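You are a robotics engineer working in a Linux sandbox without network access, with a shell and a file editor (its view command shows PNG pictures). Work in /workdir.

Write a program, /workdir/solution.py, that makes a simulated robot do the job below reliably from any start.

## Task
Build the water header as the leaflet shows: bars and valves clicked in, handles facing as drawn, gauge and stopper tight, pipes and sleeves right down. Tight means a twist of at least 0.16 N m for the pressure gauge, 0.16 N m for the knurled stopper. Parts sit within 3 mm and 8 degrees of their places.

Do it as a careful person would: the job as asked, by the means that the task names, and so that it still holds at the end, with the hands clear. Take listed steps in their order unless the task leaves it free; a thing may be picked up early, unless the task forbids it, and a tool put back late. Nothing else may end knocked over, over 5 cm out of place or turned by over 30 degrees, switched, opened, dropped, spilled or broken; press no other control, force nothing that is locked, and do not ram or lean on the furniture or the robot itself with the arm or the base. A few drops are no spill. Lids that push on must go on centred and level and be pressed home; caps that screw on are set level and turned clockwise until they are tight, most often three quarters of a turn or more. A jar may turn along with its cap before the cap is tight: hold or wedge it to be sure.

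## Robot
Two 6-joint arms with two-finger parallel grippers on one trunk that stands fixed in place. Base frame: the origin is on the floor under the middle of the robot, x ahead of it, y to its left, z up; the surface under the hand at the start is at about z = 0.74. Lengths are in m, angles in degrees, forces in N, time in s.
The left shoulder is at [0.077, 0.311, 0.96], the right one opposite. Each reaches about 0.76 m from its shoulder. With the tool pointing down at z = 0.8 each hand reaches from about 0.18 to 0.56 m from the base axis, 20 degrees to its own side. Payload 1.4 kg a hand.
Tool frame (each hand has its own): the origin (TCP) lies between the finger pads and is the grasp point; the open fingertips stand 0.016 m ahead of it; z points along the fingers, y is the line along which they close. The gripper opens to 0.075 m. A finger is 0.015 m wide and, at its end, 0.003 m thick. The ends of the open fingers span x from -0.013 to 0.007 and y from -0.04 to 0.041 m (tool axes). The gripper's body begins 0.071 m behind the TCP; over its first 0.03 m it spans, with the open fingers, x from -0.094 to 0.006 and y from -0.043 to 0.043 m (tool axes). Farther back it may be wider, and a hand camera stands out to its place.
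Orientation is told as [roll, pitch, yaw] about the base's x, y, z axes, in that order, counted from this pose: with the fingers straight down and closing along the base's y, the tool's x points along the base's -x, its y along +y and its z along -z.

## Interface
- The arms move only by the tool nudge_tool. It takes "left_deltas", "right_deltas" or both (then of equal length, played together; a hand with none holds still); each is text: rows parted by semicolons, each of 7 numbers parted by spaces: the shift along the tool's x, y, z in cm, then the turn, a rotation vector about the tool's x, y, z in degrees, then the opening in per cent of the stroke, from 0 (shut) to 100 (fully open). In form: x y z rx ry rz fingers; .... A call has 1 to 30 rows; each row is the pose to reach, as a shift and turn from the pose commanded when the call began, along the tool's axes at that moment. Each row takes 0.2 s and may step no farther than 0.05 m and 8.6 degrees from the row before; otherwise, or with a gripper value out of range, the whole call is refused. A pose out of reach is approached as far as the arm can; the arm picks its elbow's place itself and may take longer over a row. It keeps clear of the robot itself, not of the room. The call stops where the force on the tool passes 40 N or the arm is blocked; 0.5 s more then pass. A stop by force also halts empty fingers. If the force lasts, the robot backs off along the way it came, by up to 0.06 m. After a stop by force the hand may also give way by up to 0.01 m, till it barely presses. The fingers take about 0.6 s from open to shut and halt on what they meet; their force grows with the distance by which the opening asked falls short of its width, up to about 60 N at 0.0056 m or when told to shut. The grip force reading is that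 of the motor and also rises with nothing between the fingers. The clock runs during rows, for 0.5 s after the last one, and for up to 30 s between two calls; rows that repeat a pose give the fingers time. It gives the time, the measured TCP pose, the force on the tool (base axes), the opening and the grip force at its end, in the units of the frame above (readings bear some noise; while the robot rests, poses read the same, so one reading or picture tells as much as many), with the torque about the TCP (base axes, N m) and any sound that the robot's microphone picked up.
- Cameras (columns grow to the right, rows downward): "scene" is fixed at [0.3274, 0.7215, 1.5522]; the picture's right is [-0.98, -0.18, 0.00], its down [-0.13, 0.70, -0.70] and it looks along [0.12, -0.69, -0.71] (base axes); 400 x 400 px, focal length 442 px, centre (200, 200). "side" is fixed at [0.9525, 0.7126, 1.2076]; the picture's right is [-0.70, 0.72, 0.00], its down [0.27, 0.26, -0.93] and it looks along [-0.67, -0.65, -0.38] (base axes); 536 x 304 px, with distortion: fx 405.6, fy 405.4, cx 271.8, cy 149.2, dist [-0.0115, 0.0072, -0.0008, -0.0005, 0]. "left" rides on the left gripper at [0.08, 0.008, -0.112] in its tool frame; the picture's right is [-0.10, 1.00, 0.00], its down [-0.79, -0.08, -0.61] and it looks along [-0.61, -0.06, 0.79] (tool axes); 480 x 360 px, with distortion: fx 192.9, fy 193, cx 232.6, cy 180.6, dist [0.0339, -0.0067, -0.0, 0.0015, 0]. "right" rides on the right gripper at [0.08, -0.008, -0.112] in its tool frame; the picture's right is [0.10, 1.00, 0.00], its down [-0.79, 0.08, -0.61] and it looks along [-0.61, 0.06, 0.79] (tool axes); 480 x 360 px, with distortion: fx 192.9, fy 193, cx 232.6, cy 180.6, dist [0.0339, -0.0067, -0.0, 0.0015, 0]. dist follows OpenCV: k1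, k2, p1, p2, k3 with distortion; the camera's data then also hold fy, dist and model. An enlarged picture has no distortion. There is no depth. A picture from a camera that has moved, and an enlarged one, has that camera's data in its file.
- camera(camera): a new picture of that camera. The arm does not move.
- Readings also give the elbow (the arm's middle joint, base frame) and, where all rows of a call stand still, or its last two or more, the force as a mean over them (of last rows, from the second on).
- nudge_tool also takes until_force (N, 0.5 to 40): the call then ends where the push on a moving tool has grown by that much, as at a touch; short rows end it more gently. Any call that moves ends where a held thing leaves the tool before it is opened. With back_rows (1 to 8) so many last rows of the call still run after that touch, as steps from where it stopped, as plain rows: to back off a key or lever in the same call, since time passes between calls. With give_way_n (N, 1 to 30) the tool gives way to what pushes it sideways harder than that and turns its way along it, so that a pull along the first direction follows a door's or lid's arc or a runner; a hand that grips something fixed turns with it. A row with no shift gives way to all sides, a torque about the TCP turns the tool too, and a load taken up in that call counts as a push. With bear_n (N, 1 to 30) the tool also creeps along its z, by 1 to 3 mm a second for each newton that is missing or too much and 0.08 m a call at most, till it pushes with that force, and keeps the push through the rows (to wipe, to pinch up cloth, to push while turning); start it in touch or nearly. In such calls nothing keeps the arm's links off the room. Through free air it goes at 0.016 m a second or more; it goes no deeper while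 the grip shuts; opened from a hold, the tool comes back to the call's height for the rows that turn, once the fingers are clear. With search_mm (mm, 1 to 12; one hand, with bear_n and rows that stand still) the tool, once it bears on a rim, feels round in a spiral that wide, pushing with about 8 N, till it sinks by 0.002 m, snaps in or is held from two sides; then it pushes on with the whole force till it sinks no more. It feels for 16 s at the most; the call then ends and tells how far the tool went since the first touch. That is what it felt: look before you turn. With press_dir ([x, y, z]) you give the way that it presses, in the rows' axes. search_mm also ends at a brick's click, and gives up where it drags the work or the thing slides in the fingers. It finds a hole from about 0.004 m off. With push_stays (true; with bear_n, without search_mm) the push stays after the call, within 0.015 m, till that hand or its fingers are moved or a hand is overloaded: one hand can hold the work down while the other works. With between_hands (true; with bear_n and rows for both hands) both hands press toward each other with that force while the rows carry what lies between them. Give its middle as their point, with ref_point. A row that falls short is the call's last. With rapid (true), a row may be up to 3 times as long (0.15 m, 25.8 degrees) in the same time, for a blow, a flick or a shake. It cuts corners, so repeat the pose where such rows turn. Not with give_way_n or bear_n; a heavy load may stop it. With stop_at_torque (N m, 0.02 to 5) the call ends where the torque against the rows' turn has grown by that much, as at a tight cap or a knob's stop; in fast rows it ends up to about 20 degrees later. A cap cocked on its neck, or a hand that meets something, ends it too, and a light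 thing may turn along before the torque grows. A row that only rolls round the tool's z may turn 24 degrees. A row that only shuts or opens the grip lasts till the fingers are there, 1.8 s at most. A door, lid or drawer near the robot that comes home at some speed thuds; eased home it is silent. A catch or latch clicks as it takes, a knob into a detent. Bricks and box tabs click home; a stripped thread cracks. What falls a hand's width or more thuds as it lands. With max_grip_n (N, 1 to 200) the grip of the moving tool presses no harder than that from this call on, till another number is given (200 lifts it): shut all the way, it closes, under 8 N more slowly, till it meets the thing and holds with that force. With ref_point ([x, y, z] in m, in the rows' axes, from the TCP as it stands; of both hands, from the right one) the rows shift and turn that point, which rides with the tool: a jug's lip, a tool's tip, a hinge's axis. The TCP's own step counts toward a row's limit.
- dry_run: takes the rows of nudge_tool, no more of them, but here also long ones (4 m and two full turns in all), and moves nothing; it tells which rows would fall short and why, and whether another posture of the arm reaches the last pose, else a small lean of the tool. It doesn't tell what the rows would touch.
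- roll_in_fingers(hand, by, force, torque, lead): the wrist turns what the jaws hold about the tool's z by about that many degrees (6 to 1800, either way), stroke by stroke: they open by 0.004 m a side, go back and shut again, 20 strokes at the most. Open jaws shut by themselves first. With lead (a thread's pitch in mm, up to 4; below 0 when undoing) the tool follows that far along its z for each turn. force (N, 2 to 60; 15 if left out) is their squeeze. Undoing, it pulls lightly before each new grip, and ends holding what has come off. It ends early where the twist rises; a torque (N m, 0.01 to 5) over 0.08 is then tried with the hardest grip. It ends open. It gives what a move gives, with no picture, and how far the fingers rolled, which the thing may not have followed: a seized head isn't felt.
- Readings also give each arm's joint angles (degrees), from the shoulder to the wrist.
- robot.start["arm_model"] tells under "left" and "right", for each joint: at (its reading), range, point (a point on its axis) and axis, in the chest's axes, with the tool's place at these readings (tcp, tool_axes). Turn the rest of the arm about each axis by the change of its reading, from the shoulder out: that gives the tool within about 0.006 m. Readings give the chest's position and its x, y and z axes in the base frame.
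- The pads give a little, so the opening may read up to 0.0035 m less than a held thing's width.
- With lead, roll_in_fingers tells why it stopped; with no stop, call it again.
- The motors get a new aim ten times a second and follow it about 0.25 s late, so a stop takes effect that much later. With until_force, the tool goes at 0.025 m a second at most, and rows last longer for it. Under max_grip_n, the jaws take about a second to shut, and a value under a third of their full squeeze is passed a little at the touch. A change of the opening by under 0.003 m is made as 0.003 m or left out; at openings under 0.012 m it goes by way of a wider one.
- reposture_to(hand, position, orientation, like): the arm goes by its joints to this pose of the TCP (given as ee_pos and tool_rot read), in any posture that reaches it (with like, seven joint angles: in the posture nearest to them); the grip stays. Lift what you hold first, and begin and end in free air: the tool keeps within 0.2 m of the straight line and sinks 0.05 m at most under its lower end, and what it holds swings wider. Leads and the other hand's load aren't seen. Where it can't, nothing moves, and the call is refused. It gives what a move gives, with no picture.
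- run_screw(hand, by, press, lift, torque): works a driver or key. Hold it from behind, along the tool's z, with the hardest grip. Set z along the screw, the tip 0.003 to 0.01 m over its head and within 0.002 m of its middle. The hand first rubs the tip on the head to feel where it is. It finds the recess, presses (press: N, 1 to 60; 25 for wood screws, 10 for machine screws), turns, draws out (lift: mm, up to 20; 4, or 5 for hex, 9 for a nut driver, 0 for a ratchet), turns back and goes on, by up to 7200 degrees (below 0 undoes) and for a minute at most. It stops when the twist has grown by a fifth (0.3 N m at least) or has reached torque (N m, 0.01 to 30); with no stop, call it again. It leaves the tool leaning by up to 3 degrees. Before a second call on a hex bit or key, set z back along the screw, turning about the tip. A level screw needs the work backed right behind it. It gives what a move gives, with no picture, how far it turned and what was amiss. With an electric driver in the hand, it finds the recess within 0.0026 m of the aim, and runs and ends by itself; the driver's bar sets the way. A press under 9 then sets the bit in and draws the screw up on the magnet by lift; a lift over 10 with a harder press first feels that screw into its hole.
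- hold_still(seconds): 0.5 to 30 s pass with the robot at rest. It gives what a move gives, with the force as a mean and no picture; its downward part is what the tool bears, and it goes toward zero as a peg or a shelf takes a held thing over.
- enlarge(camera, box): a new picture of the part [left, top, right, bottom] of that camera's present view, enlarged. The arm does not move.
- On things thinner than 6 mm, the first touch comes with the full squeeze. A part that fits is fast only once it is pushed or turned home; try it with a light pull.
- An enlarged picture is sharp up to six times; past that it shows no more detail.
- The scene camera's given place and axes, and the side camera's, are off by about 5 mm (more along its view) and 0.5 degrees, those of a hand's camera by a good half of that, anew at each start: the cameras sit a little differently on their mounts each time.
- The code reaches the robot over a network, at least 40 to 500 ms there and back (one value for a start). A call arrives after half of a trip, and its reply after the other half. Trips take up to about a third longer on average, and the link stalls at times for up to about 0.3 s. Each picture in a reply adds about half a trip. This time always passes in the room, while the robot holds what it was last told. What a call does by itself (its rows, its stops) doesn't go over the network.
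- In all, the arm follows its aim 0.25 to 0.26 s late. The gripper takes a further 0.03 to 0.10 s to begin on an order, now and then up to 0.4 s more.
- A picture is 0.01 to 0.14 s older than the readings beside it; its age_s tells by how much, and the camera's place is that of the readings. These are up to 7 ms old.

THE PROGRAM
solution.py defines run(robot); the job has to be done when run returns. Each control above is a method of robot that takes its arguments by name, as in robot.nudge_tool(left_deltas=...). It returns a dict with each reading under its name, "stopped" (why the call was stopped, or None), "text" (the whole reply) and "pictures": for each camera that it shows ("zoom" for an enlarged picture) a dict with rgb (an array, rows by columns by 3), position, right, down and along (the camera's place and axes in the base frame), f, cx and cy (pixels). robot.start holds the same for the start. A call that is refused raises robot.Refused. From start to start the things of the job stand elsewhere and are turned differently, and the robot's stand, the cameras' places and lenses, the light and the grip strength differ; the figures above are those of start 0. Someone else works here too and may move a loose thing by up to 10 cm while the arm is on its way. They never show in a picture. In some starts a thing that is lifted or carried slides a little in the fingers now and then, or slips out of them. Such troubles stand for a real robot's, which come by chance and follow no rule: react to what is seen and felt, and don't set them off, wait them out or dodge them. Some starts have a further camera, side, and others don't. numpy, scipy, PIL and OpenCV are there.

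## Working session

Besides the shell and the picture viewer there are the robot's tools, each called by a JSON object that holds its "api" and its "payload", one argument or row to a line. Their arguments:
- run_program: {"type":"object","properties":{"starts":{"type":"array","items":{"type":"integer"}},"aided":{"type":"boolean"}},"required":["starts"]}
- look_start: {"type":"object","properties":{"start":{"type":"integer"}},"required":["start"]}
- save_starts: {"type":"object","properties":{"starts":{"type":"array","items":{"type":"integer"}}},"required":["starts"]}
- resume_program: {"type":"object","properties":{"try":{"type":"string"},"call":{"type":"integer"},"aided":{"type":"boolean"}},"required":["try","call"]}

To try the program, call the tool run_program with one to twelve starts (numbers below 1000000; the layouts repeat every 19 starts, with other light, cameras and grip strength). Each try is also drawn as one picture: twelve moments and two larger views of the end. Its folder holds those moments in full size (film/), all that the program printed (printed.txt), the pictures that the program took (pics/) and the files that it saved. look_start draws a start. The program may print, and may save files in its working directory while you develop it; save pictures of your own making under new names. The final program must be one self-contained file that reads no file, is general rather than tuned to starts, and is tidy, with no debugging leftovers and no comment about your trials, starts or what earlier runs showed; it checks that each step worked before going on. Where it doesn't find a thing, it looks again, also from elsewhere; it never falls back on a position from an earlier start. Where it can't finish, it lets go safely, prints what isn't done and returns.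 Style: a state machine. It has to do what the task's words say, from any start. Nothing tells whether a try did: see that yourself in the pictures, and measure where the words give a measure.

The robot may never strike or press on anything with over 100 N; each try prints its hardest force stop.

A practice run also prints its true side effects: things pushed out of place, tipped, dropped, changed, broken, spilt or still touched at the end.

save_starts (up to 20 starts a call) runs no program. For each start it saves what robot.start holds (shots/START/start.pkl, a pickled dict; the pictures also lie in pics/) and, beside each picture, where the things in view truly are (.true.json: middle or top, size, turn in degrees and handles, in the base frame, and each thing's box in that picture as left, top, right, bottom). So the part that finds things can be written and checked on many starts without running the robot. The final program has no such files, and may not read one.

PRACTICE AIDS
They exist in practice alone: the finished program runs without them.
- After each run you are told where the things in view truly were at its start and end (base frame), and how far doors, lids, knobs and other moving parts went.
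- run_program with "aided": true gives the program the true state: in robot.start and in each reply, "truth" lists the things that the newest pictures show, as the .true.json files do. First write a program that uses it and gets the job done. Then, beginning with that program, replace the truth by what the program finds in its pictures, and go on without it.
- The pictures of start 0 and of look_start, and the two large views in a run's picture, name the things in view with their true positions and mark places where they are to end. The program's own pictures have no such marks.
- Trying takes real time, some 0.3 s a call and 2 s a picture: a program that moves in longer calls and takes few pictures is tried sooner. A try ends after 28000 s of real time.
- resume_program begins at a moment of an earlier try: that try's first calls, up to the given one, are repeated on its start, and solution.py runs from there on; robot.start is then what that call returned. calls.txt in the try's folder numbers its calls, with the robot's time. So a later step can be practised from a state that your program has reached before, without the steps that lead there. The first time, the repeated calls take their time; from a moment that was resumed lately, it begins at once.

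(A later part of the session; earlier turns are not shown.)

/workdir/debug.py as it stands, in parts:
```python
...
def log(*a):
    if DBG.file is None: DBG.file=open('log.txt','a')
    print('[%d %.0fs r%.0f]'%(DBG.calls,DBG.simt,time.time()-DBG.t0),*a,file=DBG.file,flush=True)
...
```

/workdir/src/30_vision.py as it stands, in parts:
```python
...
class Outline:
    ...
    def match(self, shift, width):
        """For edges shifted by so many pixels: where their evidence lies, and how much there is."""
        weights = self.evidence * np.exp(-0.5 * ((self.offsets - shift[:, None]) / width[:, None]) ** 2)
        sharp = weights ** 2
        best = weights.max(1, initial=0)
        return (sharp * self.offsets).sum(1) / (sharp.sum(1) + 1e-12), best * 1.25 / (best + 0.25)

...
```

```bash
cd /workdir && cat src/45_cell.py
```

```text
# ---------------------------------------------------------------- moving and looking

class Setback(Exception):
    """A step went wrong in a way that a new attempt may mend."""


class Cell:
    """The robot's two arms, and what is known of the things round them."""

    def __init__(self, robot):
        self.robot = robot
        self.arms = [Arm(hand, robot.start) for hand in HANDS]
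        self.bench = Body("bench", BENCH_TOP, pose(BENCH_Z * Z))
        self.things = [self.bench, Body("trunk", TRUNK, pose())]
        self.stopped, self.text, self.clicks = None, "", 0

    @property
    def bodies(self):
        return self.things + [body for arm in self.arms for body in arm.bodies]

    def other(self, arm):
        return self.arms[arm is self.arms[0]]

    def obstacles(self, arm, without=(), with_other=True):
        bodies = [b for b in self.things if b is not arm.held and b not in without]
        return Scene(bodies + (self.other(arm).bodies if with_other else []))

    # ---- moving

    def call(self, control, **arguments):
        reply = getattr(self.robot, control)(**arguments)
        for arm in self.arms:
            arm.read(reply)
        self.stopped, self.text = reply["stopped"], reply["text"]
        heard = " ".join(line for line in self.text.splitlines() if line.startswith("heard"))
        self.clicks += heard.count("snap") - heard.count("pop")

    def command(self, arm, poses, **options):
        """Plays commanded poses. After a stop the arms' aims aren't known."""
        if arm.astray:
            self.regain_aim(arm)
        poses = arm.paced(poses)
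        for start in range(0, len(poses), 30):
            part = poses[start:start + 30]
            self.call("nudge_tool", **{arm.hand + "_deltas": arm.rows(part)}, **options)
            arm.sent = part[-1]
            if self.stopped or "out of reach" in self.text:
                self.stopped = self.stopped or "out of reach"
                for each in self.arms:
                    each.sent, each.astray = each.reading, True
                return

    def strive(self, arm, aims, **options):
        """Plays aims for the joints."""
        self.command(arm, tool_frame(arm.hand, np.clip(aims, LOWEST - 2 * DEG * np.eye(6)[2], HIGHEST)), **options)

    def follow(self, arm, path, free=True, **options):
        """Moves along a path of joint readings; free tells that nothing is touched at its end."""
        aims, start = arm.aims(path), arm.q
        self.strive(arm, np.vstack([aims, aims[-1]]), **options)
        if free and not self.stopped:
            arm.learn_lag(aims[-1], start if len(path) < 4 else path[-4])

    def glide(self, arm, *frames, step=12 * MM, **options):
        """Moves the true hand in straight lines through frames."""
        path, last = [], arm.frame
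        for frame in frames:
            gap = difference(frame, last)
            count = int(max(norm(gap[:3]), 0.2 * norm(gap[3:])) / step) + 1
            path.extend(blend(last, frame, np.arange(1, count + 1) / count))
            last = frame
        self.follow(arm, arm.model.joints(np.array(path)), **options)

    def tap(self, arm, step):
        """Moves sticking joints by small steps: a short pulse breaks each one loose."""
        def pulse(angles):
            return TAP_GAIN * (np.maximum(angles, 0) / DEG) ** 0.75 * DEG

        way, start, rest = np.sign(step), arm.q, arm.rest()
        cells = (step > 0).astype(int), np.arange(6)
        peak = rest + way * (arm.sticking[cells] + pulse(abs(step)))
        rows = [peak, rest + step]
        if step[0]:
            peak[0] = rest[0] + step[0] + way[0] * arm.sticking[cells][0]
            rows[1:1] = [np.r_[peak[0], rows[1][1:]]] * 2
        self.strive(arm, np.array(rows))
        gone = way * (arm.q - start)
        lack = 0.4 * (pulse(abs(step)) - pulse(gone)) + 0.05 * DEG * (gone < 0.3 * abs(step))
        arm.sticking[cells] += abs(way) * np.clip(lack, -0.25 * DEG, 0.25 * DEG)
        arm.sticking = np.clip(arm.sticking, 0.4 * STICKING, 1.5 * STICKING + 0.5 * DEG)
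        slip = (arm.q - start) * (1 - abs(way)) * [0, 1, 1, 1, 0.5, 0.5]
        arm.lag -= np.clip(slip, -0.3 * DEG, 0.3 * DEG) * (abs(slip) > 0.15 * DEG)
        arm.lag = np.clip(arm.lag, np.outer([-1.8, 0.2], DRAG), np.outer([-0.2, 1.8], DRAG))

    def steer(self, arm, spot, target, weights, tolerance, sinking=False, taps=4):
        """Taps until a frame that rides on the tool is at a target, or will land on it; tells if it was so already."""
        slants = tolerance / weights[3:]
        for done in range(taps):
            error, slope, drop = arm.miss(spot, target, sinking)
            error[3:] -= np.clip(error[3:], -slants, slants)
            if sinking and not 0.45 * DEG < drop < 2.7 * DEG:
                self.swing(arm, drop - 1.2 * DEG)
            elif norm(error * weights) > tolerance * (0.8 if done else 1):
                self.tap(arm, arm.correction(error * weights, slope * weights, (0, 3, 4, 5) + (() if sinking else (1,))))
            else:
                return not done
        return False

    def swing(self, arm, angle):
        """Lowers or raises the hand by the shoulder alone, which leaves the other joints stuck where they are."""
        step = np.sign(angle) * np.eye(6)[1]
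        if abs(angle) < 1.6 * DEG:
            self.tap(arm, abs(angle) * step)
        else:
            aim = arm.rest() + step * max(abs(angle) + DRAG[1], arm.sticking[int(angle > 0), 1] + 0.9 * DEG)
            self.strive(arm, np.array([aim, aim]))

    def shove(self, arm, frame, force, runway=None):
        """Aims the joints so far beyond a frame of the hand that its load is pushed down with a force for a moment.

        A little force aside is added where the soft wrist would else be bent too far.
        Along a runway, on which the load could slide, the aim stays a little behind.
        """
        q = arm.model.joints(frame)
        levers = arm.levers(q, inverse(arm.grasp)[:3, 3])
        forces = np.vstack([share * circle(24) - Z for share in np.arange(0, 0.45, 0.05)])
        strains = force * forces @ levers.T / STIFFNESS
        if runway is not None:
            along = levers @ runway
            strains -= np.outer(strains @ along + 2 * MM, along / STIFFNESS / (along ** 2 / STIFFNESS).sum())
        strain = strains[(np.maximum(abs(strains[:, 3:]).max(1), 7 * DEG) + DEG * norm(forces[:, :2])).argmin()]
        rest = q + arm.lag.mean(0)
        peak = rest + strain + DRAG * np.clip(strain / (2 * DEG), -1, 1)
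        self.strive(arm, np.array([(rest + peak) / 2, peak, peak, peak, rest]))

    def relax(self, arm):
        self.strive(arm, np.array([arm.rest()] * 2))

    def grip(self, arm, opening, force=200):
        arm.opening = opening
        self.command(arm, [arm.sent], max_grip_n=force)

    def regain_aim(self, arm):
        """Gives the arm an absolute aim where it stands."""
        aim, arm.astray = arm.reading, False
        euler = Rotation.from_matrix(aim[:3, :3] @ DOWN).as_euler("xyz", degrees=True)
        with suppress(self.robot.Refused):
            self.call("reposture_to", hand=arm.hand, position=aim[:3, 3].tolist(), orientation=euler.tolist(),
                      like=arm.angles.tolist())
            arm.sent = aim

    def travel(self, arm, frame):
        """Moves the hand to a frame by a way that keeps clear of everything; the hold on a load is checked later."""
        for _ in range(2):
            path = Router(arm, self.obstacles(arm)).route(arm.q, arm.model.joints(frame))
            if path is None:
                raise Setback("no free way for the %s arm" % arm.hand)
            self.follow(arm, path)
            if "left the tool" not in self.text:
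                break
        if self.stopped:
            raise Setback("the %s arm was stopped on its way" % arm.hand)

    def park(self, arm):
        side = np.sign(SHOULDER[arm.hand][1])
        frame = leaning(np.array([0.27, side * 0.44, 1.0]), side * 25 * DEG, 0.0)
        if norm(difference(frame, arm.frame)[:3]) > 0.04:
            self.travel(arm, frame)

    def park_both(self):
        """Parks both arms; if the first is hemmed in, the second makes way."""
        with suppress(Setback):
            self.park(self.arms[0])
        for arm in reversed(self.arms):
            self.park(arm)

    # ---- looking

    def viewpoint(self, arm, point, through, eyes, span, ghosts=()):
        """A frame of the hand whose camera sees a point from another side than some eyes, through nothing but some bodies."""
        count, scene, others = 4000, self.obstacles(arm), Scene(self.other(arm).bodies + list(ghosts))
        frames = leaning(0 * Z, RNG.uniform(-np.pi, np.pi, count), RNG.uniform(0, 88, count) * DEG)
        frames = frames @ pose(axes=turn(np.outer(RNG.normal(size=count) * 35 * DEG, Z)))
        rays = unit(np.c_[RNG.uniform(-0.35, -0.15, count), RNG.uniform(-0.3, 0.3, count), np.ones(count)])
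        rays, ranges = (frames[:, :3, :3] @ rays[..., None])[..., 0], RNG.uniform(*span, count)
        frames = shifted(frames, point - rays * ranges[:, None] - carry(frames, arm.camera[:3, 3]))
        q = arm.model.joints(frames)
        costs = ranges / 0.15 + 0.3 * abs(q[:, 4:]).sum(1) + 5 * np.clip(rays[:, 2] + 0.38, 0, 1)
        for eye in eyes:
            costs += 3 / len(eyes) * (1 - abs(np.cross(rays, unit((point - eye) * [1, 1, 0]))[:, 2]))
        order = np.argsort(costs)
        order = order[slack(q[order]) > 8 * DEG][:400]
        order = order[clearances(arm, frames[order], STROKE, others, margin=0.03) > 0.029]
        screens = self.obstacles(arm, through)
        for i in order[clearances(arm, frames[order], STROKE, scene) > 0.025]:
            eye = point - rays[i] * ranges[i]
            depths = screens.cast(eye, unit(point + 6 * MM * np.vstack([np.eye(3), -np.eye(3)]) - eye))[0]
            if (depths > ranges[i] - 0.02).sum() > 4:
                return frames[i]
        return None

    def snap(self, arm, box=None):
        if box is None:
            picture = self.robot.camera(camera=arm.hand)["pictures"][arm.hand]
        else:
            picture = self.robot.enlarge(camera=arm.hand, box=box)["pictures"]["zoom"]
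        view = View(picture, arm.palm)
        if box is None:
            arm.lens = view
        view.arm, view.width, view.q = arm, arm.width, arm.q
        self.recall(view)
        bodies = arm.bodies[:3] + ([arm.held] if arm.held else []) + self.other(arm).bodies
        view.hidden = view.mask([points for body in bodies for points in body.corners()], int(view.f / 45))
        return view

    @staticmethod
    def recall(view):
        """Thinks of an arm as standing where it stood for a view."""
        arm = view.arm
        arm.width = view.width
        arm.take(view.q)
        view.frame = arm.frame @ arm.camera
        view.adapt(arm.tint)

    def fit(self, views, searches=1, wanted=None, looseness=0.3):
        """Fits the hands and the things to views, and keeps what is learnt."""
        before = [(arm.palm.middle, arm.frame) for arm in self.arms]
        for arm in self.arms:
            arm.model.loosen(looseness)
            arm.palm.cov = arm.model.doubt(arm.q)
        for view in views:
            view.frame = view.arm.frame @ view.arm.camera
        fit = Fit(views, self.bodies, self.things if wanted is None else wanted).run(searches).commit()
        for arm, (middle, frame) in zip(self.arms, before):
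            if arm.palm in fit.slots:
                if arm.held:
                    arm.hold(arm.held)
                arm.model.learn(arm.q, np.r_[arm.palm.middle - middle, difference(arm.frame, frame)[3:]], arm.palm.cov)
                arm.arrange(arm.model.frame(arm.q))
        return fit

    def zoom(self, arm, points):
        """An enlarged picture of some points, or a plain one if they aren't in view."""
        lens = copy(arm.lens)
        lens.frame = arm.frame @ arm.camera
        return self.snap(arm, lens.box_round(points))

    def look(self, arm, searches=1):
        view = self.snap(arm)
        self.fit([view], searches)
        return view

    @staticmethod
    def fit_mount(hand, views):
        """Fits the camera's place on a hand to views of its fingers; gives how well they suit, and that place."""
        mount, supports = Body("camera", CAMERA_BOX, CAMERA[hand] @ pose(-CAMERA_BOX.middle), doubt(4, 5, 0.25, 0.25)), []
        for i, view in enumerate(2 * views):
            fingers = [Body("finger", FINGERS[side], pose(side * view.width / 2 * Y)) for side in (-1, 1)]
            view.mount, view.frame = mount, mount.frame @ pose(CAMERA_BOX.middle)
            Fit([view], fingers + [Body("palm", PALM, pose())]).run(0 if i else 3).commit()
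            mount.cov = mount.cov * 1.5
            supports += [finger.support for finger in fingers]
        return np.mean(supports), view.frame

    def calibrate_camera(self, arm, views):
        """Finds where the camera sits on the hand, from views of the fingers at two openings."""
        fits = [self.fit_mount(arm.hand, order) for order in 2 * (views, views[::-1])]
        support, arm.camera = max(fits, key=lambda fit: fit[0])
        if support < 0.4:
            raise Setback("the %s camera doesn't show the fingers" % arm.hand)
```

```bash
cd /workdir && cat exp/r2.py; cat exp/t_mock.py | head -80; cat T S; cat debug.py
```

```text
DBG.stop=lambda j: j.setbacks>=6 or time.time()-DBG.t0>4500
"""offline smoke test of the state machine: ideal arms, no vision"""
src=open('/workdir/exp/t_plan.py').read(); exec(src[:src.index('def job(n)')]); with_debug(); os.chdir('/workdir/tmp')
checkpoint=lambda *a:None
class Mock:
    class Refused(Exception): pass
    def __init__(s,start):
        s.q={h:Arm(h,start).q for h in HANDS}; s.cmd={h:tool_frame(h,s.q[h]) for h in HANDS}; s.w={h:.075 for h in HANDS}; s.t=0; s.start=s.reply(); s.strokes=0
    def reply(s,text=''):
        r={'stopped':None,'text':text,'time_s':s.t}
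        for h in HANDS:
            q=s.q[h]; T=tool_frame(h,q); side=-1 if h=='left' else 1
            r[h+'_joint angles']=np.insert(q/DEG*[side,1,1,1,side,side]+[0,0,0,0,90,0],2,0); r[h+'_ee_pos']=T[:3,3]
            r[h+'_tool_rot']=Rotation.from_matrix(T[:3,:3]@DOWN).as_euler('xyz',degrees=True); r[h+'_gripper_width']=s.w[h]; r[h+'_ft_force']=[0,0,0]
            r[h+'_torque']=[0,0,.1+.3*(getattr(s,'strokes',0)%8>5 and J.state is State.FASTEN)]
        return r
    def nudge_tool(s,left_deltas=None,right_deltas=None,**k):
        h='left' if left_deltas else 'right'; rows=np.array([r.split() for r in (left_deltas or right_deltas).split(';')],float); T0=s.cmd[h]; s.t+=.2*len(rows)+.7
        assert np.isfinite(rows).all() and len(rows)<=30
        for r in rows:
            s.cmd[h]=T0@pose(r[:3]/100,turn(r[3:6]*DEG)); a=joint_angles(h,s.cmd[h]); s.q[h]=np.clip(s.q[h],a-DRAG,a+DRAG)
        if rows[-1,6]==0 and s.w[h]>J.move.width and J.state is State.FASTEN: s.strokes+=1
        s.w[h]=rows[-1,6]*.00075 or J.move.width-.0015
        return s.reply('heard: snap' if J.state is State.FASTEN else '')
    def reposture_to(s,hand,**k): s.cmd[hand]=tool_frame(hand,s.q[hand]); return s.reply()
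def ffit(s,views,*a,**k):
    for b in s.things: b.support,b.seen=(.8,.2) if RNG.random()>FAIL else (.1,.2)
    if s.state is State.ENTER and s.seat.depth(s.move.part)>-.004 and s.seat.depth(s.move.part)<.012: s.move.part.frame=s.seat.target(s.move.part,.005)
    if s.state is State.CHECK: s.seat.part.frame=s.seat.target(s.seat.part,s.seat.fitting.depth)
Cell.fit=ffit; Cell.snap=lambda s,a,b=None:None; Cell.zoom=lambda s,a,p:np.vstack(p).mean()
def ffind(s,views,region):
    for b in ALL:
        if b not in s.things: s.things.append(b)
Chart.find_parts=ffind
def fsurvey(s):
    for a in s.arms: s.park(a)
    return State.CHOOSE
Job.on_survey=fsurvey
FAIL=float(os.environ.get('FAIL',0)); out=[]; log=lambda *a:out.append(' '.join(map(str,a)))
for n in map(int,sys.argv[1:]):
    c=scene(n); m=Mock(c.robot.start); J=Job(m); J.things=c.things; J.board=c.board; J.seats=leaflet(c.board); J.state=State.CHOOSE; ALL=list(J.things); t0=time.time(); out.clear()
    for b in J.things[7:]: b.cov=doubt(1,1,1,1); b.quality=.5
    try:
        while J.state is not State.DONE: J.step()
    except Exception: print(traceback.format_exc(),'\n'.join(out[-5:]))
    open('mock%d.txt'%n,'w').write('\n'.join(out))
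    print(n,'done',sum(s.done for s in J.seats),'setbacks',J.setbacks,'sim %.0f real %.0f'%(m.t,time.time()-t0),flush=True)
#!/bin/bash
# T script args... : runs the script on two cores, splitting the args
export OMP_NUM_THREADS=1 OPENBLAS_NUM_THREADS=1 OPENCV_FOR_THREADS_NUM=1
s=$1; shift; A=(); B=(); i=0
for x in ${@:-$(seq 0 18)}; do if ((i%2)); then B+=($x); else A+=($x); fi; i=$((i+1)); done
(python $s ${A[@]} 2>&1 > /workdir/tmp/o1.txt) & (python $s ${B[@]} 2>&1 > /workdir/tmp/o2.txt); wait
cat /workdir/tmp/o1.txt /workdir/tmp/o2.txt | sort -s -n -k1,1
#!/usr/bin/env python
"""S run [from [to]] : compact log. env V=1 shows watches"""
import sys,glob,re,os
V=int(os.environ.get('V',0)); a=int(sys.argv[2]) if len(sys.argv)>2 else 0; b=int(sys.argv[3]) if len(sys.argv)>3 else 1e9
for f in sorted(glob.glob('/workdir/runs/%s*/log.txt'%sys.argv[1])):
    out=['== '+f.split('/')[-2]]; w=0
    for l in open(f):
        m=re.match(r'\[(\d+) (\d+)s r(\d+)\] (.*)',l)
        if not m: out.append(l.rstrip()[:160]); continue
        n,t,r,s=int(m[1]),m[2],m[3],m[4].strip()
        if not a<=n<=b: continue
        k=s.split()[0]
        def add(x): out[-1]+=' '+x
        def num(x): return re.sub(r'(?<![\d])0\.','.',x).replace('-.0 ','0 ')
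        if k=='PICK':
            p=re.match(r'PICK (.*?)\((.*?)\) (.)\w+ cost (\S+) (w\d+) at .*? az (\S+) tilt (\S+) -> .*? az (\S+) tilt (\S+) (\w+)',s)
            out.append('%d %ss %s(%s) %s c%s %s %s/%s>%s/%s%s:'%(n,t,*p.groups()[:9],'' if p[10]=='seat' else ' '+p[10].upper()))
        elif k in('CHOOSE','ENTER','SET_DOWN','CHECK','CALIBRATE'): 
            if V and k in('ENTER','CHECK'): add('%s@%d'%(k[0],n))
        elif k=='FASTEN': add('|F@%d'%n)
        elif k=='watch':
            p=re.match(r'watch sup (\S+) xy (\S+) (\S+) depth (\S+) rot (\S+) (\S+) (\S+)(?: land (\S+) (\S+))?',s); w+=1
            if V>1: out.append(num('  %d s%s (%s %s d%s r%s %s %s)'%(n,*p.groups()[:7])+(' L%s %s'%p.groups()[7:] if p[8] else '')))
            elif V: add(num('L(%s %s)'%p.groups()[7:] if p[8] else '(%s %s d%s)'%p.groups()[1:4]))
            elif after: add(num('(%s %s d%s)'%p.groups()[1:4]))
            else: add('.')
        elif k=='track':
            if V>1: out.append('  %d '%n+num(re.sub(r' +',' ',s)))
            elif V or float(re.search(r'sup (\S+)',s)[1])<.45: add('t'+num(re.search(r'sup (\S+)',s)[1]))
        elif k=='swing': add('v' if float(s.split()[1])>0 else '^')
        elif k=='shove': add('P'+s.split()[1]+('!' if 'None' not in s else ''))
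        elif k=='stroke': add(num('%s:%s'%(s.split()[4],s.split()[6])))
        elif k=='call':
            x=s.split('|')[1]
            for key,short in(('heard: ',None),('blocked','BLK'),('out of reach','OOR'),('passed','FORCE')):
                if key in x: add(short or re.search(r'heard: ([^/]*)',x)[1].strip().upper())
            if 'reposture' not in s and not re.search('heard|blocked|out of reach',x): add('{%d %s}'%(n,x[:110]))
        elif k=='lane': pass
        elif k=='SLID': add('SLID'+re.sub(r' +',' ',s[s.index('['):]))
        elif k=='close_in':
            if 'False' in s: add('CI'+re.sub(r' +',' ',s[14:s.index('mm')]))
        elif k=='right_up':
            if 'False' in s: add('u')
        elif k=='mount': add(re.sub(r' +',' ',s[6:s.index('mm')]))
        elif k in('approach','clasp'):
            if V>1: out.append('  %d '%n+num(re.sub(r' +',' ',s)))
        elif k=='parts': out.append('  parts '+(s[6:] if V else ' '.join(x for x in re.findall(r'\w[\w ]*\(.*?\)\d+',s[6:]) if int(x.split(')')[1])<25 or ' t0)' not in x)+' '+s[s.index('MISSING'):]))
        elif k=='examine': add(num('EX '+re.sub(r'examine (\w)\w+ .*?sup (\S+) seen (\S+) xy (.*) depth (.*) rot (.*) filled (\w).*',r'\1 s\2/\3 (\4 d\5 r\6) \7',s)))
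        else: out.append('%d %ss r%s %s'%(n,t,r,s[:150]))
        after=k in('swing','shove') and not s.startswith('swing -')
    print('\n'.join(out))
# ---- development only
import pickle, time, os, traceback
np.set_printoptions(precision=2,suppress=True,linewidth=200)
class DBG: calls=0; t0=time.time(); fits=0; simt=0; pics=True; truth=None; file=None
def log(*a):
    if DBG.file is None: DBG.file=open('log.txt','a')
    print('[%d %.0fs r%.0f]'%(DBG.calls,DBG.simt,time.time()-DBG.t0),*a,file=DBG.file,flush=True)
def fmt(d): return '%s mm %s deg'%((d[:3]/MM).round(1),(d[3:]/DEG).round(1))
def desc(T):
    z=T[:3,2]; return 'at %s az %.0f tilt %.0f'%((T[:3,3]/MM).round(1),np.arctan2(z[1],z[0])/DEG,np.arccos(np.clip(-z[2],-1,1))/DEG)
class Proxy:
    def __init__(s,r): s.r=r; s.start=r.start; s.Refused=r.Refused; DBG.truth=r.start.get('truth'); s.last=r.start
    def __getattr__(s,n):
        f=getattr(s.r,n)
        def g(**k):
            DBG.calls+=1
            r=f(**k); DBG.simt=r.get('time_s',DBG.simt)
            if 'truth' in r: DBG.truth=r['truth']
            if n not in('camera','enlarge'):
                s.last=r; h=k.get('hand') or ('left' if 'left_deltas' in k else 'right')
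                extra=[l for l in r['text'].split('\n') if l and not l.startswith(('left_','right_','chest','time_s','truth','stops so far')) and 'joints allow' not in l]
                o={a:b for a,b in k.items() if 'deltas' not in a and a not in('position','orientation','hand','like')}
                if set(o)-{'max_grip_n'} or (extra and n!='reposture_to') or DBG.verbose: log('   call',n,h,o,'F',r[h+'_ft_force'],'w',r[h+'_gripper_width'],'|',' / '.join(extra)[:500])
            return r
        return g
DBG.verbose=False
def overlay(view,outline,k=1,text=''):
    im=cv2.resize(np.clip(view.rgb[...,::-1],0,255).astype('u1'),None,fx=k,fy=k,interpolation=cv2.INTER_CUBIC)
    for p,s in zip((outline.pixels+.5)*k-.5,getattr(outline,'share',np.ones(len(outline.points)))):
        cv2.circle(im,(int(p[0]*16),int(p[1]*16)),10,(0,255,0) if s>.4 else (255,0,255),-1,cv2.LINE_AA,4)
    cv2.putText(im,text,(3,12),0,.42,(255,255,0)); return im
_fit=Cell.fit
def _dfit(self,views,*a,**k):
    T=[x.frame for x in self.arms]; t=time.time(); f=_fit(self,views,*a,**k); out=[]
    for i,(view,o) in enumerate(zip(views,f.outlines)):
        if DBG.pics:
            os.makedirs('fit',exist_ok=True); cv2.imwrite('fit/%04d_%d.jpg'%(DBG.calls,i),overlay(view,o,1,''))
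        out.append('%.2f/%d'%((o.share*o.length).sum()/(o.length.sum()+1e-9),len(o.points)))
    if DBG.fitlog: log('   fit',*[x.hand[0]+' '+fmt(difference(x.frame,t0))+(' held %.2f'%x.held.support if x.held else '') for x,t0 in zip(self.arms,T) if x.palm in f.slots],'sup',*out,'%.1fs'%(time.time()-t))
    return f
Cell.fit=_dfit
def _named():
    out={}
    for n,v in list(globals().items()):
        if isinstance(v,(Shape,type,Fitting)) and not n.startswith('_'): out[n]=v
        elif isinstance(v,dict) and n.isupper(): out.update({(n,k):x for k,x in v.items() if isinstance(x,Shape) and not isinstance(k,Shape)})
        elif isinstance(v,list) and n.isupper(): out.update({(n,k):x for k,x in enumerate(v) if isinstance(x,Shape)})
    out.update({('State',s.name):s for s in State})
    return out
def checkpoint(obj,name):
    ids={id(v):k for k,v in _named().items()}
    class P(pickle.Pickler):
        def reducer_override(s,o):
            if isinstance(o,View): return View.__new__,(View,),{k:v for k,v in o.__dict__.items() if k not in('rgb','blurred','hidden') or (o in obj.views and k!='blurred')}|{'blurred':{}}
            return NotImplemented
        def persistent_id(s,o): return 'robot' if isinstance(o,Proxy) else ids.get(id(o))
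    os.makedirs('ck',exist_ok=True)
    P(open('ck/%04d_%s.pkl'%(DBG.calls,name),'wb')).dump((obj,DBG.calls))
def restore(f,robot=None):
    names=_named()
    class U(pickle.Unpickler):
        def persistent_load(s,k): return robot if k=='robot' else names[k]
    obj,DBG.calls=U(open(f,'rb')).load(); return obj
_strive=Cell.strive
def _dstrive(self,arm,aims,**k):
    q=arm.q; lag=arm.lag.copy(); dr=arm.droop(q); import sys; who=sys._getframe(1).f_code.co_name; _strive(self,arm,aims,**k)
    with open('trace.pkl','ab') as f: pickle.dump(dict(n=DBG.calls,who=who,hand=arm.hand,aims=np.array(aims),q0=q,q1=arm.q,lag=lag,stick=arm.sticking.copy(),droop=dr,F=arm.force,T=arm.torque,stop=self.stopped,held=arm.held and arm.held.name,text=[l for l in self.text.split('\n') if l and not l.startswith(('left_','right_','chest','truth','stops so far'))]),f)
Cell.strive=_dstrive
_tap=Cell.tap
def _dtap(self,arm,step):
    q=arm.q; _tap(self,arm,step)
    if DBG.taps: log('     tap',step/DEG,'got',(arm.q-q)/DEG)
Cell.tap=_dtap
DBG.taps=False; DBG.fitlog=False; DBG.stop=None; DBG.resume=None; DBG.hook=None
def where(b): return '%s(%s t%.0f)'%(b.name,' '.join('%.0f'%x for x in b.middle/MM),angle_between(b.frame[:3,2],Z)/DEG)
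def rel(seat,part):
    d=difference(inverse(seat.sunk(0))@part.frame,inverse(seat.sunk(0))@seat.target(part,0))
    return 'xy %.1f %.1f depth %.1f rot %.1f %.1f %.1f'%(d[0]/MM,d[1]/MM,-d[2]/MM,*d[3:]/DEG)
def wrap_(cls,name,after):
    f=getattr(cls,name)
    def g(self,*a,**k):
        r=f(self,*a,**k); after(self,r,*a,**k); return r
    setattr(cls,name,g)
_track=Hands.track
def _dtrack(self,arms,part,*rest):
    F=part.frame; G=part.holder is not None and [a for a in self.arms if a.held][0].grasp
    try: return _track(self,arms,part,*rest)
    finally:
        a=[a for a in self.arms if a.held is part]
        if len(arms)==1 or not getattr(self,'seat',None): log('  track',part.name,'sup %.2f seen %.0f'%(part.support,part.seen/MM),('in hand '+fmt(difference(inverse(a[0].grasp),inverse(self.move.grip)))) if a else fmt(difference(part.frame,F)))
        else:
            land=''
            if a and self.seat.depth(part)<-.002: e=a[0].miss(inverse(a[0].grasp),self.seat.target(part,0),True)[0]; land='land %.2f %.2f'%(-e[0]/MM,-e[1]/MM)
            log('  watch sup %.2f/%.2f'%(part.support,self.seat.carrier.support),rel(self.seat,part),land)
Hands.track=_dtrack
wrap_(Hands,'has_slid',lambda s,r,a,v:r and log('  SLID',a.held.name,fmt(difference(inverse(a.grasp),inverse(s.move.grip)))))
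wrap_(Hands,'lane',lambda s,r,m,f:log('  lane',(r[0]/MM).round(0),'open %.0f'%(r[1]/MM)))
wrap_(Hands,'close_in',lambda s,r,m,f,b:log('  close_in',norm(difference(m.arm.frame,m.part.frame@m.grip)[:3])<.0045,fmt(difference(m.arm.frame,m.part.frame@m.grip))))
wrap_(Hands,'right_up',lambda s,r,a,seat:seat.fitting is BARB and log('  right_up',r,(seat.overhang/MM)[:2]))
wrap_(Job,'on_review',lambda s,r:log('  review',' '.join('%s:%.1f/%.1f/%.2f'%(x.name[-5:],x.depth(x.part)/MM,norm(x.overhang)/MM,x.part.support) for x in s.seats if x.part),'DOUBT',[x.name for x in s.doubted]))
wrap_(Cell,'calibrate_camera',lambda s,r,a,v:log('  mount',a.hand,fmt(difference(inverse(CAMERA[a.hand])@a.camera,pose()))))
wrap_(Hands,'clasp',lambda s,r,m,q:log('  clasp width %.1f want %.1f'%(m.arm.width/MM,m.width/MM)))
wrap_(Hands,'approach',lambda s,r,m:log('  approach off',fmt(difference(m.arm.frame,m.part.frame@m.grip)),'part moved',fmt(difference(m.part.frame,m.start))))
wrap_(Cell,'shove',lambda s,r,a,f,F,*x:log('  shove',F,'stop',s.stopped))
wrap_(Cell,'swing',lambda s,r,a,x:log('  swing %.1f'%(x/DEG),'F',a.force))
wrap_(Chart,'find_parts',lambda s,r,*a:log('  parts',' '.join(where(b)+'%.0f'%(100*b.quality) for b in s.loose),'MISSING',s.missing()))
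wrap_(Hands,'stroke',lambda s,r,m,seat,a,b,q:log('  stroke %.0f deg grip %.0f twist %.2f'%((a-b)/DEG,q,r)))
wrap_(Hands,'examine',lambda s,r,seat:log('  examine',r,seat.name,'sup %.2f seen %.0f'%(seat.part.support,seat.part.seen/MM),rel(seat,seat.part),'filled',seat.filled,'over',(seat.overhang/MM)[:2]))
_nf=Job.note_failure
def _dnf(self):
    import sys; e=sys.exc_info()[1]; log('*** SETBACK',e if isinstance(e,Setback) else traceback.format_exc()); _nf(self)
Job.note_failure=_dnf
_step=Job.step
def _dstep(self):
    s=self.state
    if s.name in('SURVEY','CHOOSE','ENTER','FASTEN','CHECK','RECOVER','INSPECT','REVIEW','SET_DOWN'): checkpoint(self,s.name)
    if s.name=='PICK':
        m=self.move; log('PICK',where(m.part),m.arm.hand,'cost %.1f w%.0f'%(m.cost,m.width/MM),desc(m.start@m.grip),'->',desc(m.end@m.grip),'rough' if m.rough else 'seat' if m.stand is None else 'bench','risk %.1f'%m.risk)
    elif s.name=='INSPECT': log('INSPECT',where(self.suspect),'q %.2f'%self.suspect.quality)
    else: log(s.name)
    _step(self)
Job.step=_dstep
def run(robot):
    robot=Proxy(robot)
    job=restore(DBG.resume,robot) if DBG.resume else Job(robot)
    try:
        if DBG.hook and DBG.hook(job): return
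        while job.state is not State.DONE and not (DBG.stop and DBG.stop(job)): job.step()
        checkpoint(job,'END')
    except Exception: log(traceback.format_exc()); raise
    finally: log('END done',[s.name for s in job.seats if s.done].__len__(),'of 19')
```

```bash
cd /workdir && sed -i 's/^Cell.fit=ffit;/Hands.has_slid=lambda *a:False; Cell.fit=ffit;/' exp/t_mock.py && time ./T exp/t_mock.py 3 11 2>&1 | tail -30
cat > Q <<'EOF'
#!/usr/bin/env python
"""Q run : one short token per move, anomalies in full"""
import sys,glob,re
for f in sorted(glob.glob('/workdir/runs/%s*/log.txt'%sys.argv[1])):
    out=['== '+f.split('/')[-2]]; cur=None; t=r=0
    def flush():
        global cur
        if cur: out[-1]+=' %s%s[%d w%d v%d%s]%s'%(cur['name'],cur['how'],cur['n'],cur['w'],cur['v'],' P%s'%cur['P'] if cur['P'] else '',''.join(cur['x']))
        cur=None
    for l in open(f):
        m=re.match(r'\[(\d+) (\d+)s r(\d+)\] (.*)',l)
        if not m: flush(); out.append(l.rstrip()[:160]); continue
        n,t,r,s=int(m[1]),m[2],m[3],m[4].strip(); k=s.split()[0]
        if k=='PICK':
            flush(); p=re.match(r'PICK (.*?)\((.*?)\) (.)\w+ cost (\S+) (w\d+) at .*? az (\S+) tilt (\S+) -> .*? az (\S+) tilt (\S+) (\w+)',s)
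            cur=dict(name=''.join(w[0] for w in p[1].split()).upper() if ' ' in p[1] else p[1][:2],how=p[3]+{'seat':'','bench':'>','rough':'~'}[p[10]],n=n,w=0,v=0,P='',x=[])
        elif k in('***','SURVEY','INSPECT','REVIEW','review','FINISH','END'):
            if k=='INSPECT': flush(); out[-1]+=' I'
            else: flush(); out.append('%d %ss r%s %s'%(n,t,r,s[:260] if k!='review' else s[s.index('DOUBT'):]))
        elif k=='parts':
            miss=s[s.index('MISSING'):]
            if miss!='MISSING []': out[-1]+=' '+miss
        elif cur:
            if k=='watch': cur['w']+=1
            elif k=='swing': cur['v']+=float(s.split()[1])>0
            elif k=='shove': cur['P']=s.split()[1]
            elif k=='SLID': cur['x'].append('S')
            elif k=='close_in' and 'False' in s: cur['x'].append('C')
            elif k=='stroke': cur['k']=cur.get('k',0)+1; cur['P']='k%d:%s'%(cur['k'],s.split()[6])
            elif k=='examine' and not ('examine True' in s and 'filled True' in s): cur['x'].append('(EX '+s[8:100]+')')
            elif k=='call':
                x=s.split('|')[1]
                for key,short in(('snap','*'),('pop','POP'),('thud','THUD'),('crack','CRACK'),('blocked','B'),('out of reach','O'),('passed','F'),('left the tool','L')):
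                    if key in x: cur['x'].append(short)
    flush(); print('\n'.join(out))
EOF
chmod +x Q; ./Q 044
```

```text
the header is built
setback: no free way for the right arm
setback: no free way for the right arm
not done: sleeve
3 done 19 setbacks 0 sim 1222 real 53
11 done 18 setbacks 2 sim 1644 real 136
== 044_start39
24 28s r28 SURVEY slr>[64 w0 v0] HBl>[87 w0 v0] HBr>[109 w0 v0] HBl[131 w13 v2 P28]* CBl>[211 w0 v0]CC
232 351s r383 *** SETBACK the fingers don't get round the cold bar
232 351s r383 SURVEY CBl>[270 w0 v0]C CBl[299 w5 v1 P14]C* str[349 w4 v1 Pk26:0.20] str[556 w1 v0 Pk6:0.46] gar[618 w4 v1 Pk20:0.34] gar[799 w1 v0 Pk13:0.33] RVr[908 w8 v1 P18]* I RVr>[967 w0 v0]C RVl[998 w6 v1 P18]* BVr[1042 w7 v1 P18]* BVr[1088 w8 v1 P18]* BVr[1138 w6 v1 P18]* RPl[1178 w9 v1 P14] RPl[1232 w7 v1 P14] BPl[1276 w8 v1 P14] BPl[1328 w6 v1 P14] BPl[1368 w10 v2 P14] sll[1428 w16 v3] slr[1527 w22 v5] sll[1641 w5 v1] slr[1685 w8 v1] I
1751 2534s r2592 SURVEY
  File "solution.py", line 2934, in run
    while job.state is not State.DONE and not (DBG.stop and DBG.stop(job)): job.step()
                                                                            ~~~~~~~~^^
  File "solution.py", line 2927, in _dstep
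    _step(self)
    ~~~~~^^^^^^
  File "solution.py", line 2590, in step
    self.state = getattr(self, "on_" + self.state.name.lower())()
                 ~~~~~~~~~~~~~~~~~~~~~~~~~~~~~~~~~~~~~~~~~~~~~~^^
  File "solution.py", line 2674, in on_survey
    self.find_furniture(views)
    ~~~~~~~~~~~~~~~~~~~^^^^^^^
  File "solution.py", line 2149, in find_furniture
    body.shape = PIPE_TRAY if shape is FULL_PIPE_TRAY else shape
    ^^^^^^^^^^
AttributeError: 'NoneType' object has no attribute 'shape' and no __dict__ for setting new attributes

1790 2600s r2650 END done 18 of 19
== 044_start46
24 34s r30 SURVEY I BVr>[69 w0 v0] HBl[94 w5 v1 P14]* CBl>[129 w0 v0] CBl[152 w8 v1 P34]*B str[199 w5 v1 Pk20:0.46]
383 682s r667 *** SETBACK the stopper is no longer between the fingers stl[388 w1 v0 Pk8:0.47] gar[465 w7 v1 Pk20:0.43]C RVr>[656 w0 v0]L
658 1195s r1149 *** SETBACK the right arm was stopped on its way
658 1195s r1149 SURVEY RVr>[697 w0 v0] RVl[721 w7 v1 P18]* I RVr>[775 w0 v0]
790 1447s r1402 *** SETBACK the fingers didn't close on the red valve as they should
790 1447s r1402 SURVEY BVr>[826 w0 v0] BVl[850 w7 v1 P24]* BVr[895 w8 v1 P18]* BVl[946 w7 v1 P24]* I
998 1808s r1785 SURVEY I RVr>[1044 w0 v0] RVr>[1068 w0 v0] RVl[1093 w7 v1 P18]* RPl[1138 w6 v1 P14] RPl[1180 w6 v1 P14] BPl[1222 w6 v1 P14] BPl[1263 w8 v1 P14] BPl[1315 w27 v10 P20] BPr[1460 w4 v0 P14] sll[1491 w7 v1] sll[1547 w5 v1] slr[1591 w9 v2] slr[1653 w5 v1] slr[1695 w6 v1]
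1739 2881s r3010 REVIEW
1747 2902s r3026 DOUBT ['blue pipe'] BPl[1749 w7 v0 P14]
1793 2961s r3114 REVIEW
1801 2980s r3129 DOUBT ['blue pipe']
1803 2980s r3131 FINISH
1805 2994s r3137 END done 19 of 19
== 044_start52
24 27s r26 SURVEY HBl>[64 w0 v0] HBr[86 w7 v1 P22]* CBl>[131 w0 v0] CBr[154 w4 v1 P14]* str[187 w4 v1 Pk13:0.42] gar[312 w5 v1 Pk10:0.39] RVr[423 w8 v1 P24]* I RVr>[479 w0 v0] RVr[501 w11 v2 P24]C* BVr[569 w6 v1 P18]* BVr[608 w6 v1 P18]F* BVr[649 w6 v1 P18]* RPl[690 w5 v1 P14] RPl[727 w21 v4 P32]B BPl[828 w8 v1 P20] BPl[881 w6 v1 P14] BPl[923 w6 v1 P14] slr[969 w5 v1] slr[1011 w3 v1] slr[1044 w9 v2] I slr[1118 w6 v1] I slr[1178 w2 v0]
1202 1582s r1773 *** SETBACK the sleeve doesn't show where it should
1211 1606s r1796 SURVEY I sll[1258 w0 v0]O
1260 1702s r1880 *** SETBACK the left arm was stopped on its way
1260 1702s r1880 SURVEY
  File "solution.py", line 2934, in run
    while job.state is not State.DONE and not (DBG.stop and DBG.stop(job)): job.step()
                                                                            ~~~~~~~~^^
  File "solution.py", line 2927, in _dstep
    _step(self)
    ~~~~~^^^^^^
  File "solution.py", line 2590, in step
    self.state = getattr(self, "on_" + self.state.name.lower())()
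                 ~~~~~~~~~~~~~~~~~~~~~~~~~~~~~~~~~~~~~~~~~~~~~~^^
  File "solution.py", line 2674, in on_survey
    self.find_furniture(views)
    ~~~~~~~~~~~~~~~~~~~^^^^^^^
  File "solution.py", line 2149, in find_furniture
    body.shape = PIPE_TRAY if shape is FULL_PIPE_TRAY else shape
    ^^^^^^^^^^
AttributeError: 'NoneType' object has no attribute 'shape' and no __dict__ for setting new attributes

1304 1776s r1934 END done 18 of 19
== 044_start62
24 28s r27 SURVEY HBl[64 w6 v1 P22]* CBl>[108 w0 v0] CBl[130 w7 v1 P14]* str[181 w4 v1 Pk25:0.25]C str[378 w1 v0 Pk6:0.49] gar[435 w7 v1 Pk9:0.43] RVr[553 w9 v1 P24]* I RVr>[619 w0 v0] RVr[644 w7 v1 P18]C* BVr[698 w7 v1 P18]* BVr[745 w8 v1 P24]* BVr[795 w9 v2 P18]* RPl[846 w7 v1 P14] RPl[890 w7 v1 P20] BPl[936 w8 v1 P14] BPl[991 w8 v1 P14] BPl[1044 w7 v1 P14] sll[1088 w7 v1] sll[1141 w4 v1] slr[1179 w35 v7] slr[1361 w5 v1] I slr[1414 w4 v1]
1454 1909s r2061 REVIEW
1463 1937s r2083 DOUBT []
1463 1937s r2083 FINISH
1465 1947s r2088 END done 19 of 19
real	2m16.872s
user	3m3.095s
sys	0m4.600s
```

```bash
cd /workdir && tail -42 tmp/mock11.txt | cut -c1-220; cat src/50_chart.py
```

```text
  clasp width 17.6 want 19.1
FETCH
  lane [ 0.  0. 35.] open 40
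INSPECT sleeve(261 -86 745 t86) q 0.50
CHOOSE
PICK sleeve(261 -86 745 t86) right cost 6.2 w19 at [260.4 -87.1 757.5] az 11 tilt 0 -> at [260.5 -87.2 762.6] az 11 tilt 0 rough risk 4.3
  lane [ 0.  0. 35.] open 40
  track sleeve sup 0.80 seen 200 [0. 0. 0.] mm [0. 0. 0.] deg
  track sleeve sup 0.80 seen 200 [0. 0. 0.] mm [0. 0. 0.] deg
  close_in True [-0. -0. -0.] mm [-0.  0.  0.] deg
  approach off [-0. -0. -0.] mm [-0.  0.  0.] deg part moved [0. 0. 0.] mm [0. 0. 0.] deg
  clasp width 17.6 want 19.1
FETCH
  lane [ 0.  0. 35.] open 40
INSPECT sleeve(261 -86 745 t86) q 0.50
CHOOSE
PICK sleeve(261 -86 745 t86) right cost 6.2 w19 at [260.4 -87.1 757.5] az 163 tilt 0 -> at [260.5 -87.2 762.6] az 163 tilt 0 rough risk 4.3
  lane [ 0.  0. 35.] open 40
  track sleeve sup 0.80 seen 200 [0. 0. 0.] mm [0. 0. 0.] deg
  track sleeve sup 0.80 seen 200 [0. 0. 0.] mm [0. 0. 0.] deg
  close_in True [-0. -0.  0.] mm [ 0.  0. -0.] deg
  approach off [-0. -0.  0.] mm [ 0.  0. -0.] deg part moved [0. 0. 0.] mm [0. 0. 0.] deg
  clasp width 17.6 want 19.1
FETCH
  lane [ 0.  0. 35.] open 40
INSPECT sleeve(261 -86 745 t86) q 0.50
CHOOSE
PICK sleeve(261 -86 745 t86) right cost 6.2 w19 at [260.4 -87.1 757.5] az 8 tilt 0 -> at [260.5 -87.2 762.6] az 8 tilt 0 rough risk 4.3
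  lane [ 0.  0. 35.] open 40
  track sleeve sup 0.80 seen 200 [0. 0. 0.] mm [0. 0. 0.] deg
  track sleeve sup 0.80 seen 200 [0. 0. 0.] mm [0. 0. 0.] deg
  close_in True [-0.  0. -0.] mm [ 0. -0.  0.] deg
  approach off [-0.  0. -0.] mm [ 0. -0.  0.] deg part moved [0. 0. 0.] mm [0. 0. 0.] deg
  clasp width 17.6 want 19.1
FETCH
  lane [ 0.  0. 35.] open 40
INSPECT sleeve(261 -86 745 t86) q 0.50
CHOOSE
REVIEW
  review t bar:18.5/0.0/0.80 d bar:18.5/0.0/0.80 opper:10.0/0.0/0.80 gauge:10.0/0.0/0.80 valve:12.8/0.0/0.80 valve:12.8/0.0/0.80 valve:12.8/0.0/0.80 valve:12.8/0.0/0.80 valve:12.8/0.0/0.80  pipe:19.8/0.0/0.80  pipe:19.8/
CHOOSE
FINISH
# ---------------------------------------------------------------- charting the bench


class Chart(Cell):
    """Finds the things on the bench in the views of a survey."""

    def __init__(self, robot):
        super().__init__(robot)
        self.board, self.furniture, self.views = None, {}, []

    def learn_tint(self, arm, views):
        """Takes the colour of the bare strip of bench before the robot."""
        strip = np.c_[RNG.uniform([0.22, -0.45], [0.36, 0.5], (900, 2)), np.full(900, BENCH_Z)]
        colours = []
        for view in views:
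            pixels = view.project(strip)[0]
            columns, rows = pixels[view.shows(pixels)].astype(int).T
            colours.append(view.rgb[rows, columns])
        arm.tint = np.median(colour_features(np.vstack(colours)), 0)
        for view in views:
            view.adapt(arm.tint)

    @contextmanager
    def recalling(self, views):
        """Thinks of the arms, for a while, as standing where they stood for some views."""
        now = [(arm, arm.q, arm.width) for arm in self.arms]
        for view in views:
            self.recall(view)
        yield
        for arm, q, arm.width in now:
            arm.take(q)

    def review(self, views, searches=1):
        for view in views:
            with self.recalling([view]):
                self.fit([view], searches)

    def trial(self, views, frame):
        """Fits a board and both hands to views; gives the board and what the arms would learn, but keeps nothing."""
        board, models = Body("board", BOARD, frame, doubt(20, 0.01, 0.01, 4)), [arm.model for arm in self.arms]
        self.things.append(board)
        for arm in self.arms:
            arm.model = copy(arm.model)
        with self.recalling(views):
            self.fit(views, 4)
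        self.things.pop()
        learnt = [arm.model for arm in self.arms]
        for arm, arm.model in zip(self.arms, models):
            arm.take(arm.q)
        return board, learnt

    def find_board(self, views):
        """Finds the board with one view of each arm; it then anchors everything else."""
        region = np.array([[0.35, -0.2], [0.7, 0.2]])
        frames = [frame for view in 2 * views for frame in Finder([view]).hunt_flat(BOARD, region)[:3]]
        boards = [self.trial(views, frame)[0] for frame in frames]
        if not any(board.support > 0.5 for board in boards):
            raise Setback("the board isn't in sight")
        board, learnt = self.trial(views, max(boards, key=lambda board: board.support ** 3 * board.seen).frame)
        for arm, arm.model in zip(self.arms, learnt):
            arm.take(arm.q)
        self.board, board.cov = board, None
        self.things += [board, Body("rack", RACK, board.frame)]

    def best(self, finder, name, shape, frames, cov, ground=None):
        """Fits a shape to the edges from each of some frames; gives the body that suits edges and colours best."""
        bodies = [Body(name, shape, frame, cov) for frame in frames]
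        for body in bodies:
            views = sorted(finder.views, key=lambda view: -view.sight(body))[:6]
            Fit(views, self.things + [body], [body]).run(2).commit()
            self.rate(body, finder, ground)
        return max(bodies, key=lambda body: body.merit, default=None)

    def rate(self, body, finder, ground):
        """Quality tells how well a body suits the pictures; merit also counts how much of them it accounts for."""
        if body.shape.flat:
            body.merit = body.quality = finder.score(body.frame[None], body.shape.swatches)[0][0] * body.support
        else:
            total, area = finder.cover(body, self.things)
            fault = ground.fault(body.shape, body.frame) if ground else 0
            body.quality = total / (area + 300) * body.support * max(1 - fault, 0)
            body.merit = body.quality * np.sqrt(area) * (1.15 if body.frame[2, 2] > 0.95 else 1)

    def finder(self, views):
        finder = Finder([view.still() for view in views])
        for body in self.things:
            if body.shape.crisp.any():
                finder.explain(body)
        return finder

    def region(self, low=(-9, -9), high=(9, 9)):
        """A part of the bench, given from the board's middle."""
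        return self.board.frame[:2, 3] + np.clip([low, high], *BENCH_SPAN)

    def front_places(self):
        """Points on the strip of bench before the board."""
        return np.array(list(product(self.board.frame[0, 3] - [0.245, 0.2, 0.155], np.arange(-0.24, 0.25, 0.08), [BENCH_Z])))

    def find_furniture(self, views):
        """Finds the leaflet and the trays, which are turned no more than a little; the pipes help to tell theirs."""
        for name, shape, region in (("leaflet", LEAFLET, self.region((0.08, -0.25), (9, 0.25))),
                                    ("pipe tray", PIPE_TRAY, self.region((-0.22, 0.22), (0.15, 0.48))),
                                    ("parts tray", PARTS_TRAY, self.region((-0.22, -0.48), (0.15, -0.22)))):
            finder, before = self.finder(views), [self.furniture[name].frame] if name in self.furniture else []
            sought = FULL_PIPE_TRAY if shape is PIPE_TRAY and not before else shape
            body = self.best(finder, name, sought, before + list(finder.hunt_flat(sought, region)), doubt(8, 0.01, 0.01, 3))
            if body is None:
                raise Setback("the %s isn't in sight" % name)
            body.shape, self.furniture[name] = shape, body
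            self.things.append(body)

    def missing(self, names=KINDS):
        """The names of the parts that haven't been found, one for each."""
        found = [body.name for body in self.things]
        return [name for name in names for _ in range(KINDS[name].count - found.count(name))]

    def candidates(self, finder, ground, name, region):
        """The best body of a kind at each likely place, until there are enough good ones."""
        shape, bodies = KINDS[name].shape, []
        for _, seeds in zip(range(10), finder.places(shape, region)):
            bodies.append(self.best(finder, name, shape, finder.hunt(shape, ground, seeds), doubt(2, 2, 5, 5), ground))
            good = [body for body in bodies if body.quality > 0.27]
            if len(good) and len(finder.distinct(shape, np.array([b.frame for b in good]), 9)) >= len(self.missing([name])):
                break
        return bodies

    @staticmethod
    def settle(body, ground):
        """Stands a nearly upright part right up, and lifts a small one out of the ground."""
        shape = body.shape
        if shape.reversible and body.frame[2, 2] < 0:
            body.frame = body.frame @ KINDS[body.name].twins[-1]
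        if body.frame[2, 2] > np.cos((14 if shape.reversible else 6) * DEG) and shape.size < 0.05:
            body.frame = turned(body.frame, turn_vector(turn_onto(body.frame[:3, 2], Z)), body.middle)
            body.cov = doubt(1, 0.7, 0.5, 2)
        gap = ground.gaps(shape, body.frame[None], ground.low)[0][0]
        if -5 * MM < gap < (3 * MM if shape.reversible else 0):
            body.frame = shifted(body.frame, -gap * Z)

    def find_parts(self, views, region):
        """Finds the parts that are missing: the big before the small, and the plain cases first."""
        finder, ground, names, pool = self.finder(views), Ground(self.things), list(KINDS), []
        for group, least in ((names[:2], 0.2), (names[2:4], 0.2), (names[4:], 0.17), (names, 0.13), (names, 0.09)):
            for name in dict.fromkeys(self.missing(group)):
                pool += self.candidates(finder, ground, name, region)
            while True:
                open_ones = [body for body in pool if body.quality > least and body.name in self.missing(group)]
                if not open_ones:
                    break
                chosen = max(open_ones, key=lambda body: body.merit)
                self.settle(chosen, ground)
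                self.things.append(chosen)
                finder.explain(chosen)
                pool.remove(chosen)
                for body in pool:
                    if norm(body.middle - chosen.middle) < body.shape.size + chosen.shape.size:
                        self.rate(body, finder, ground)
```

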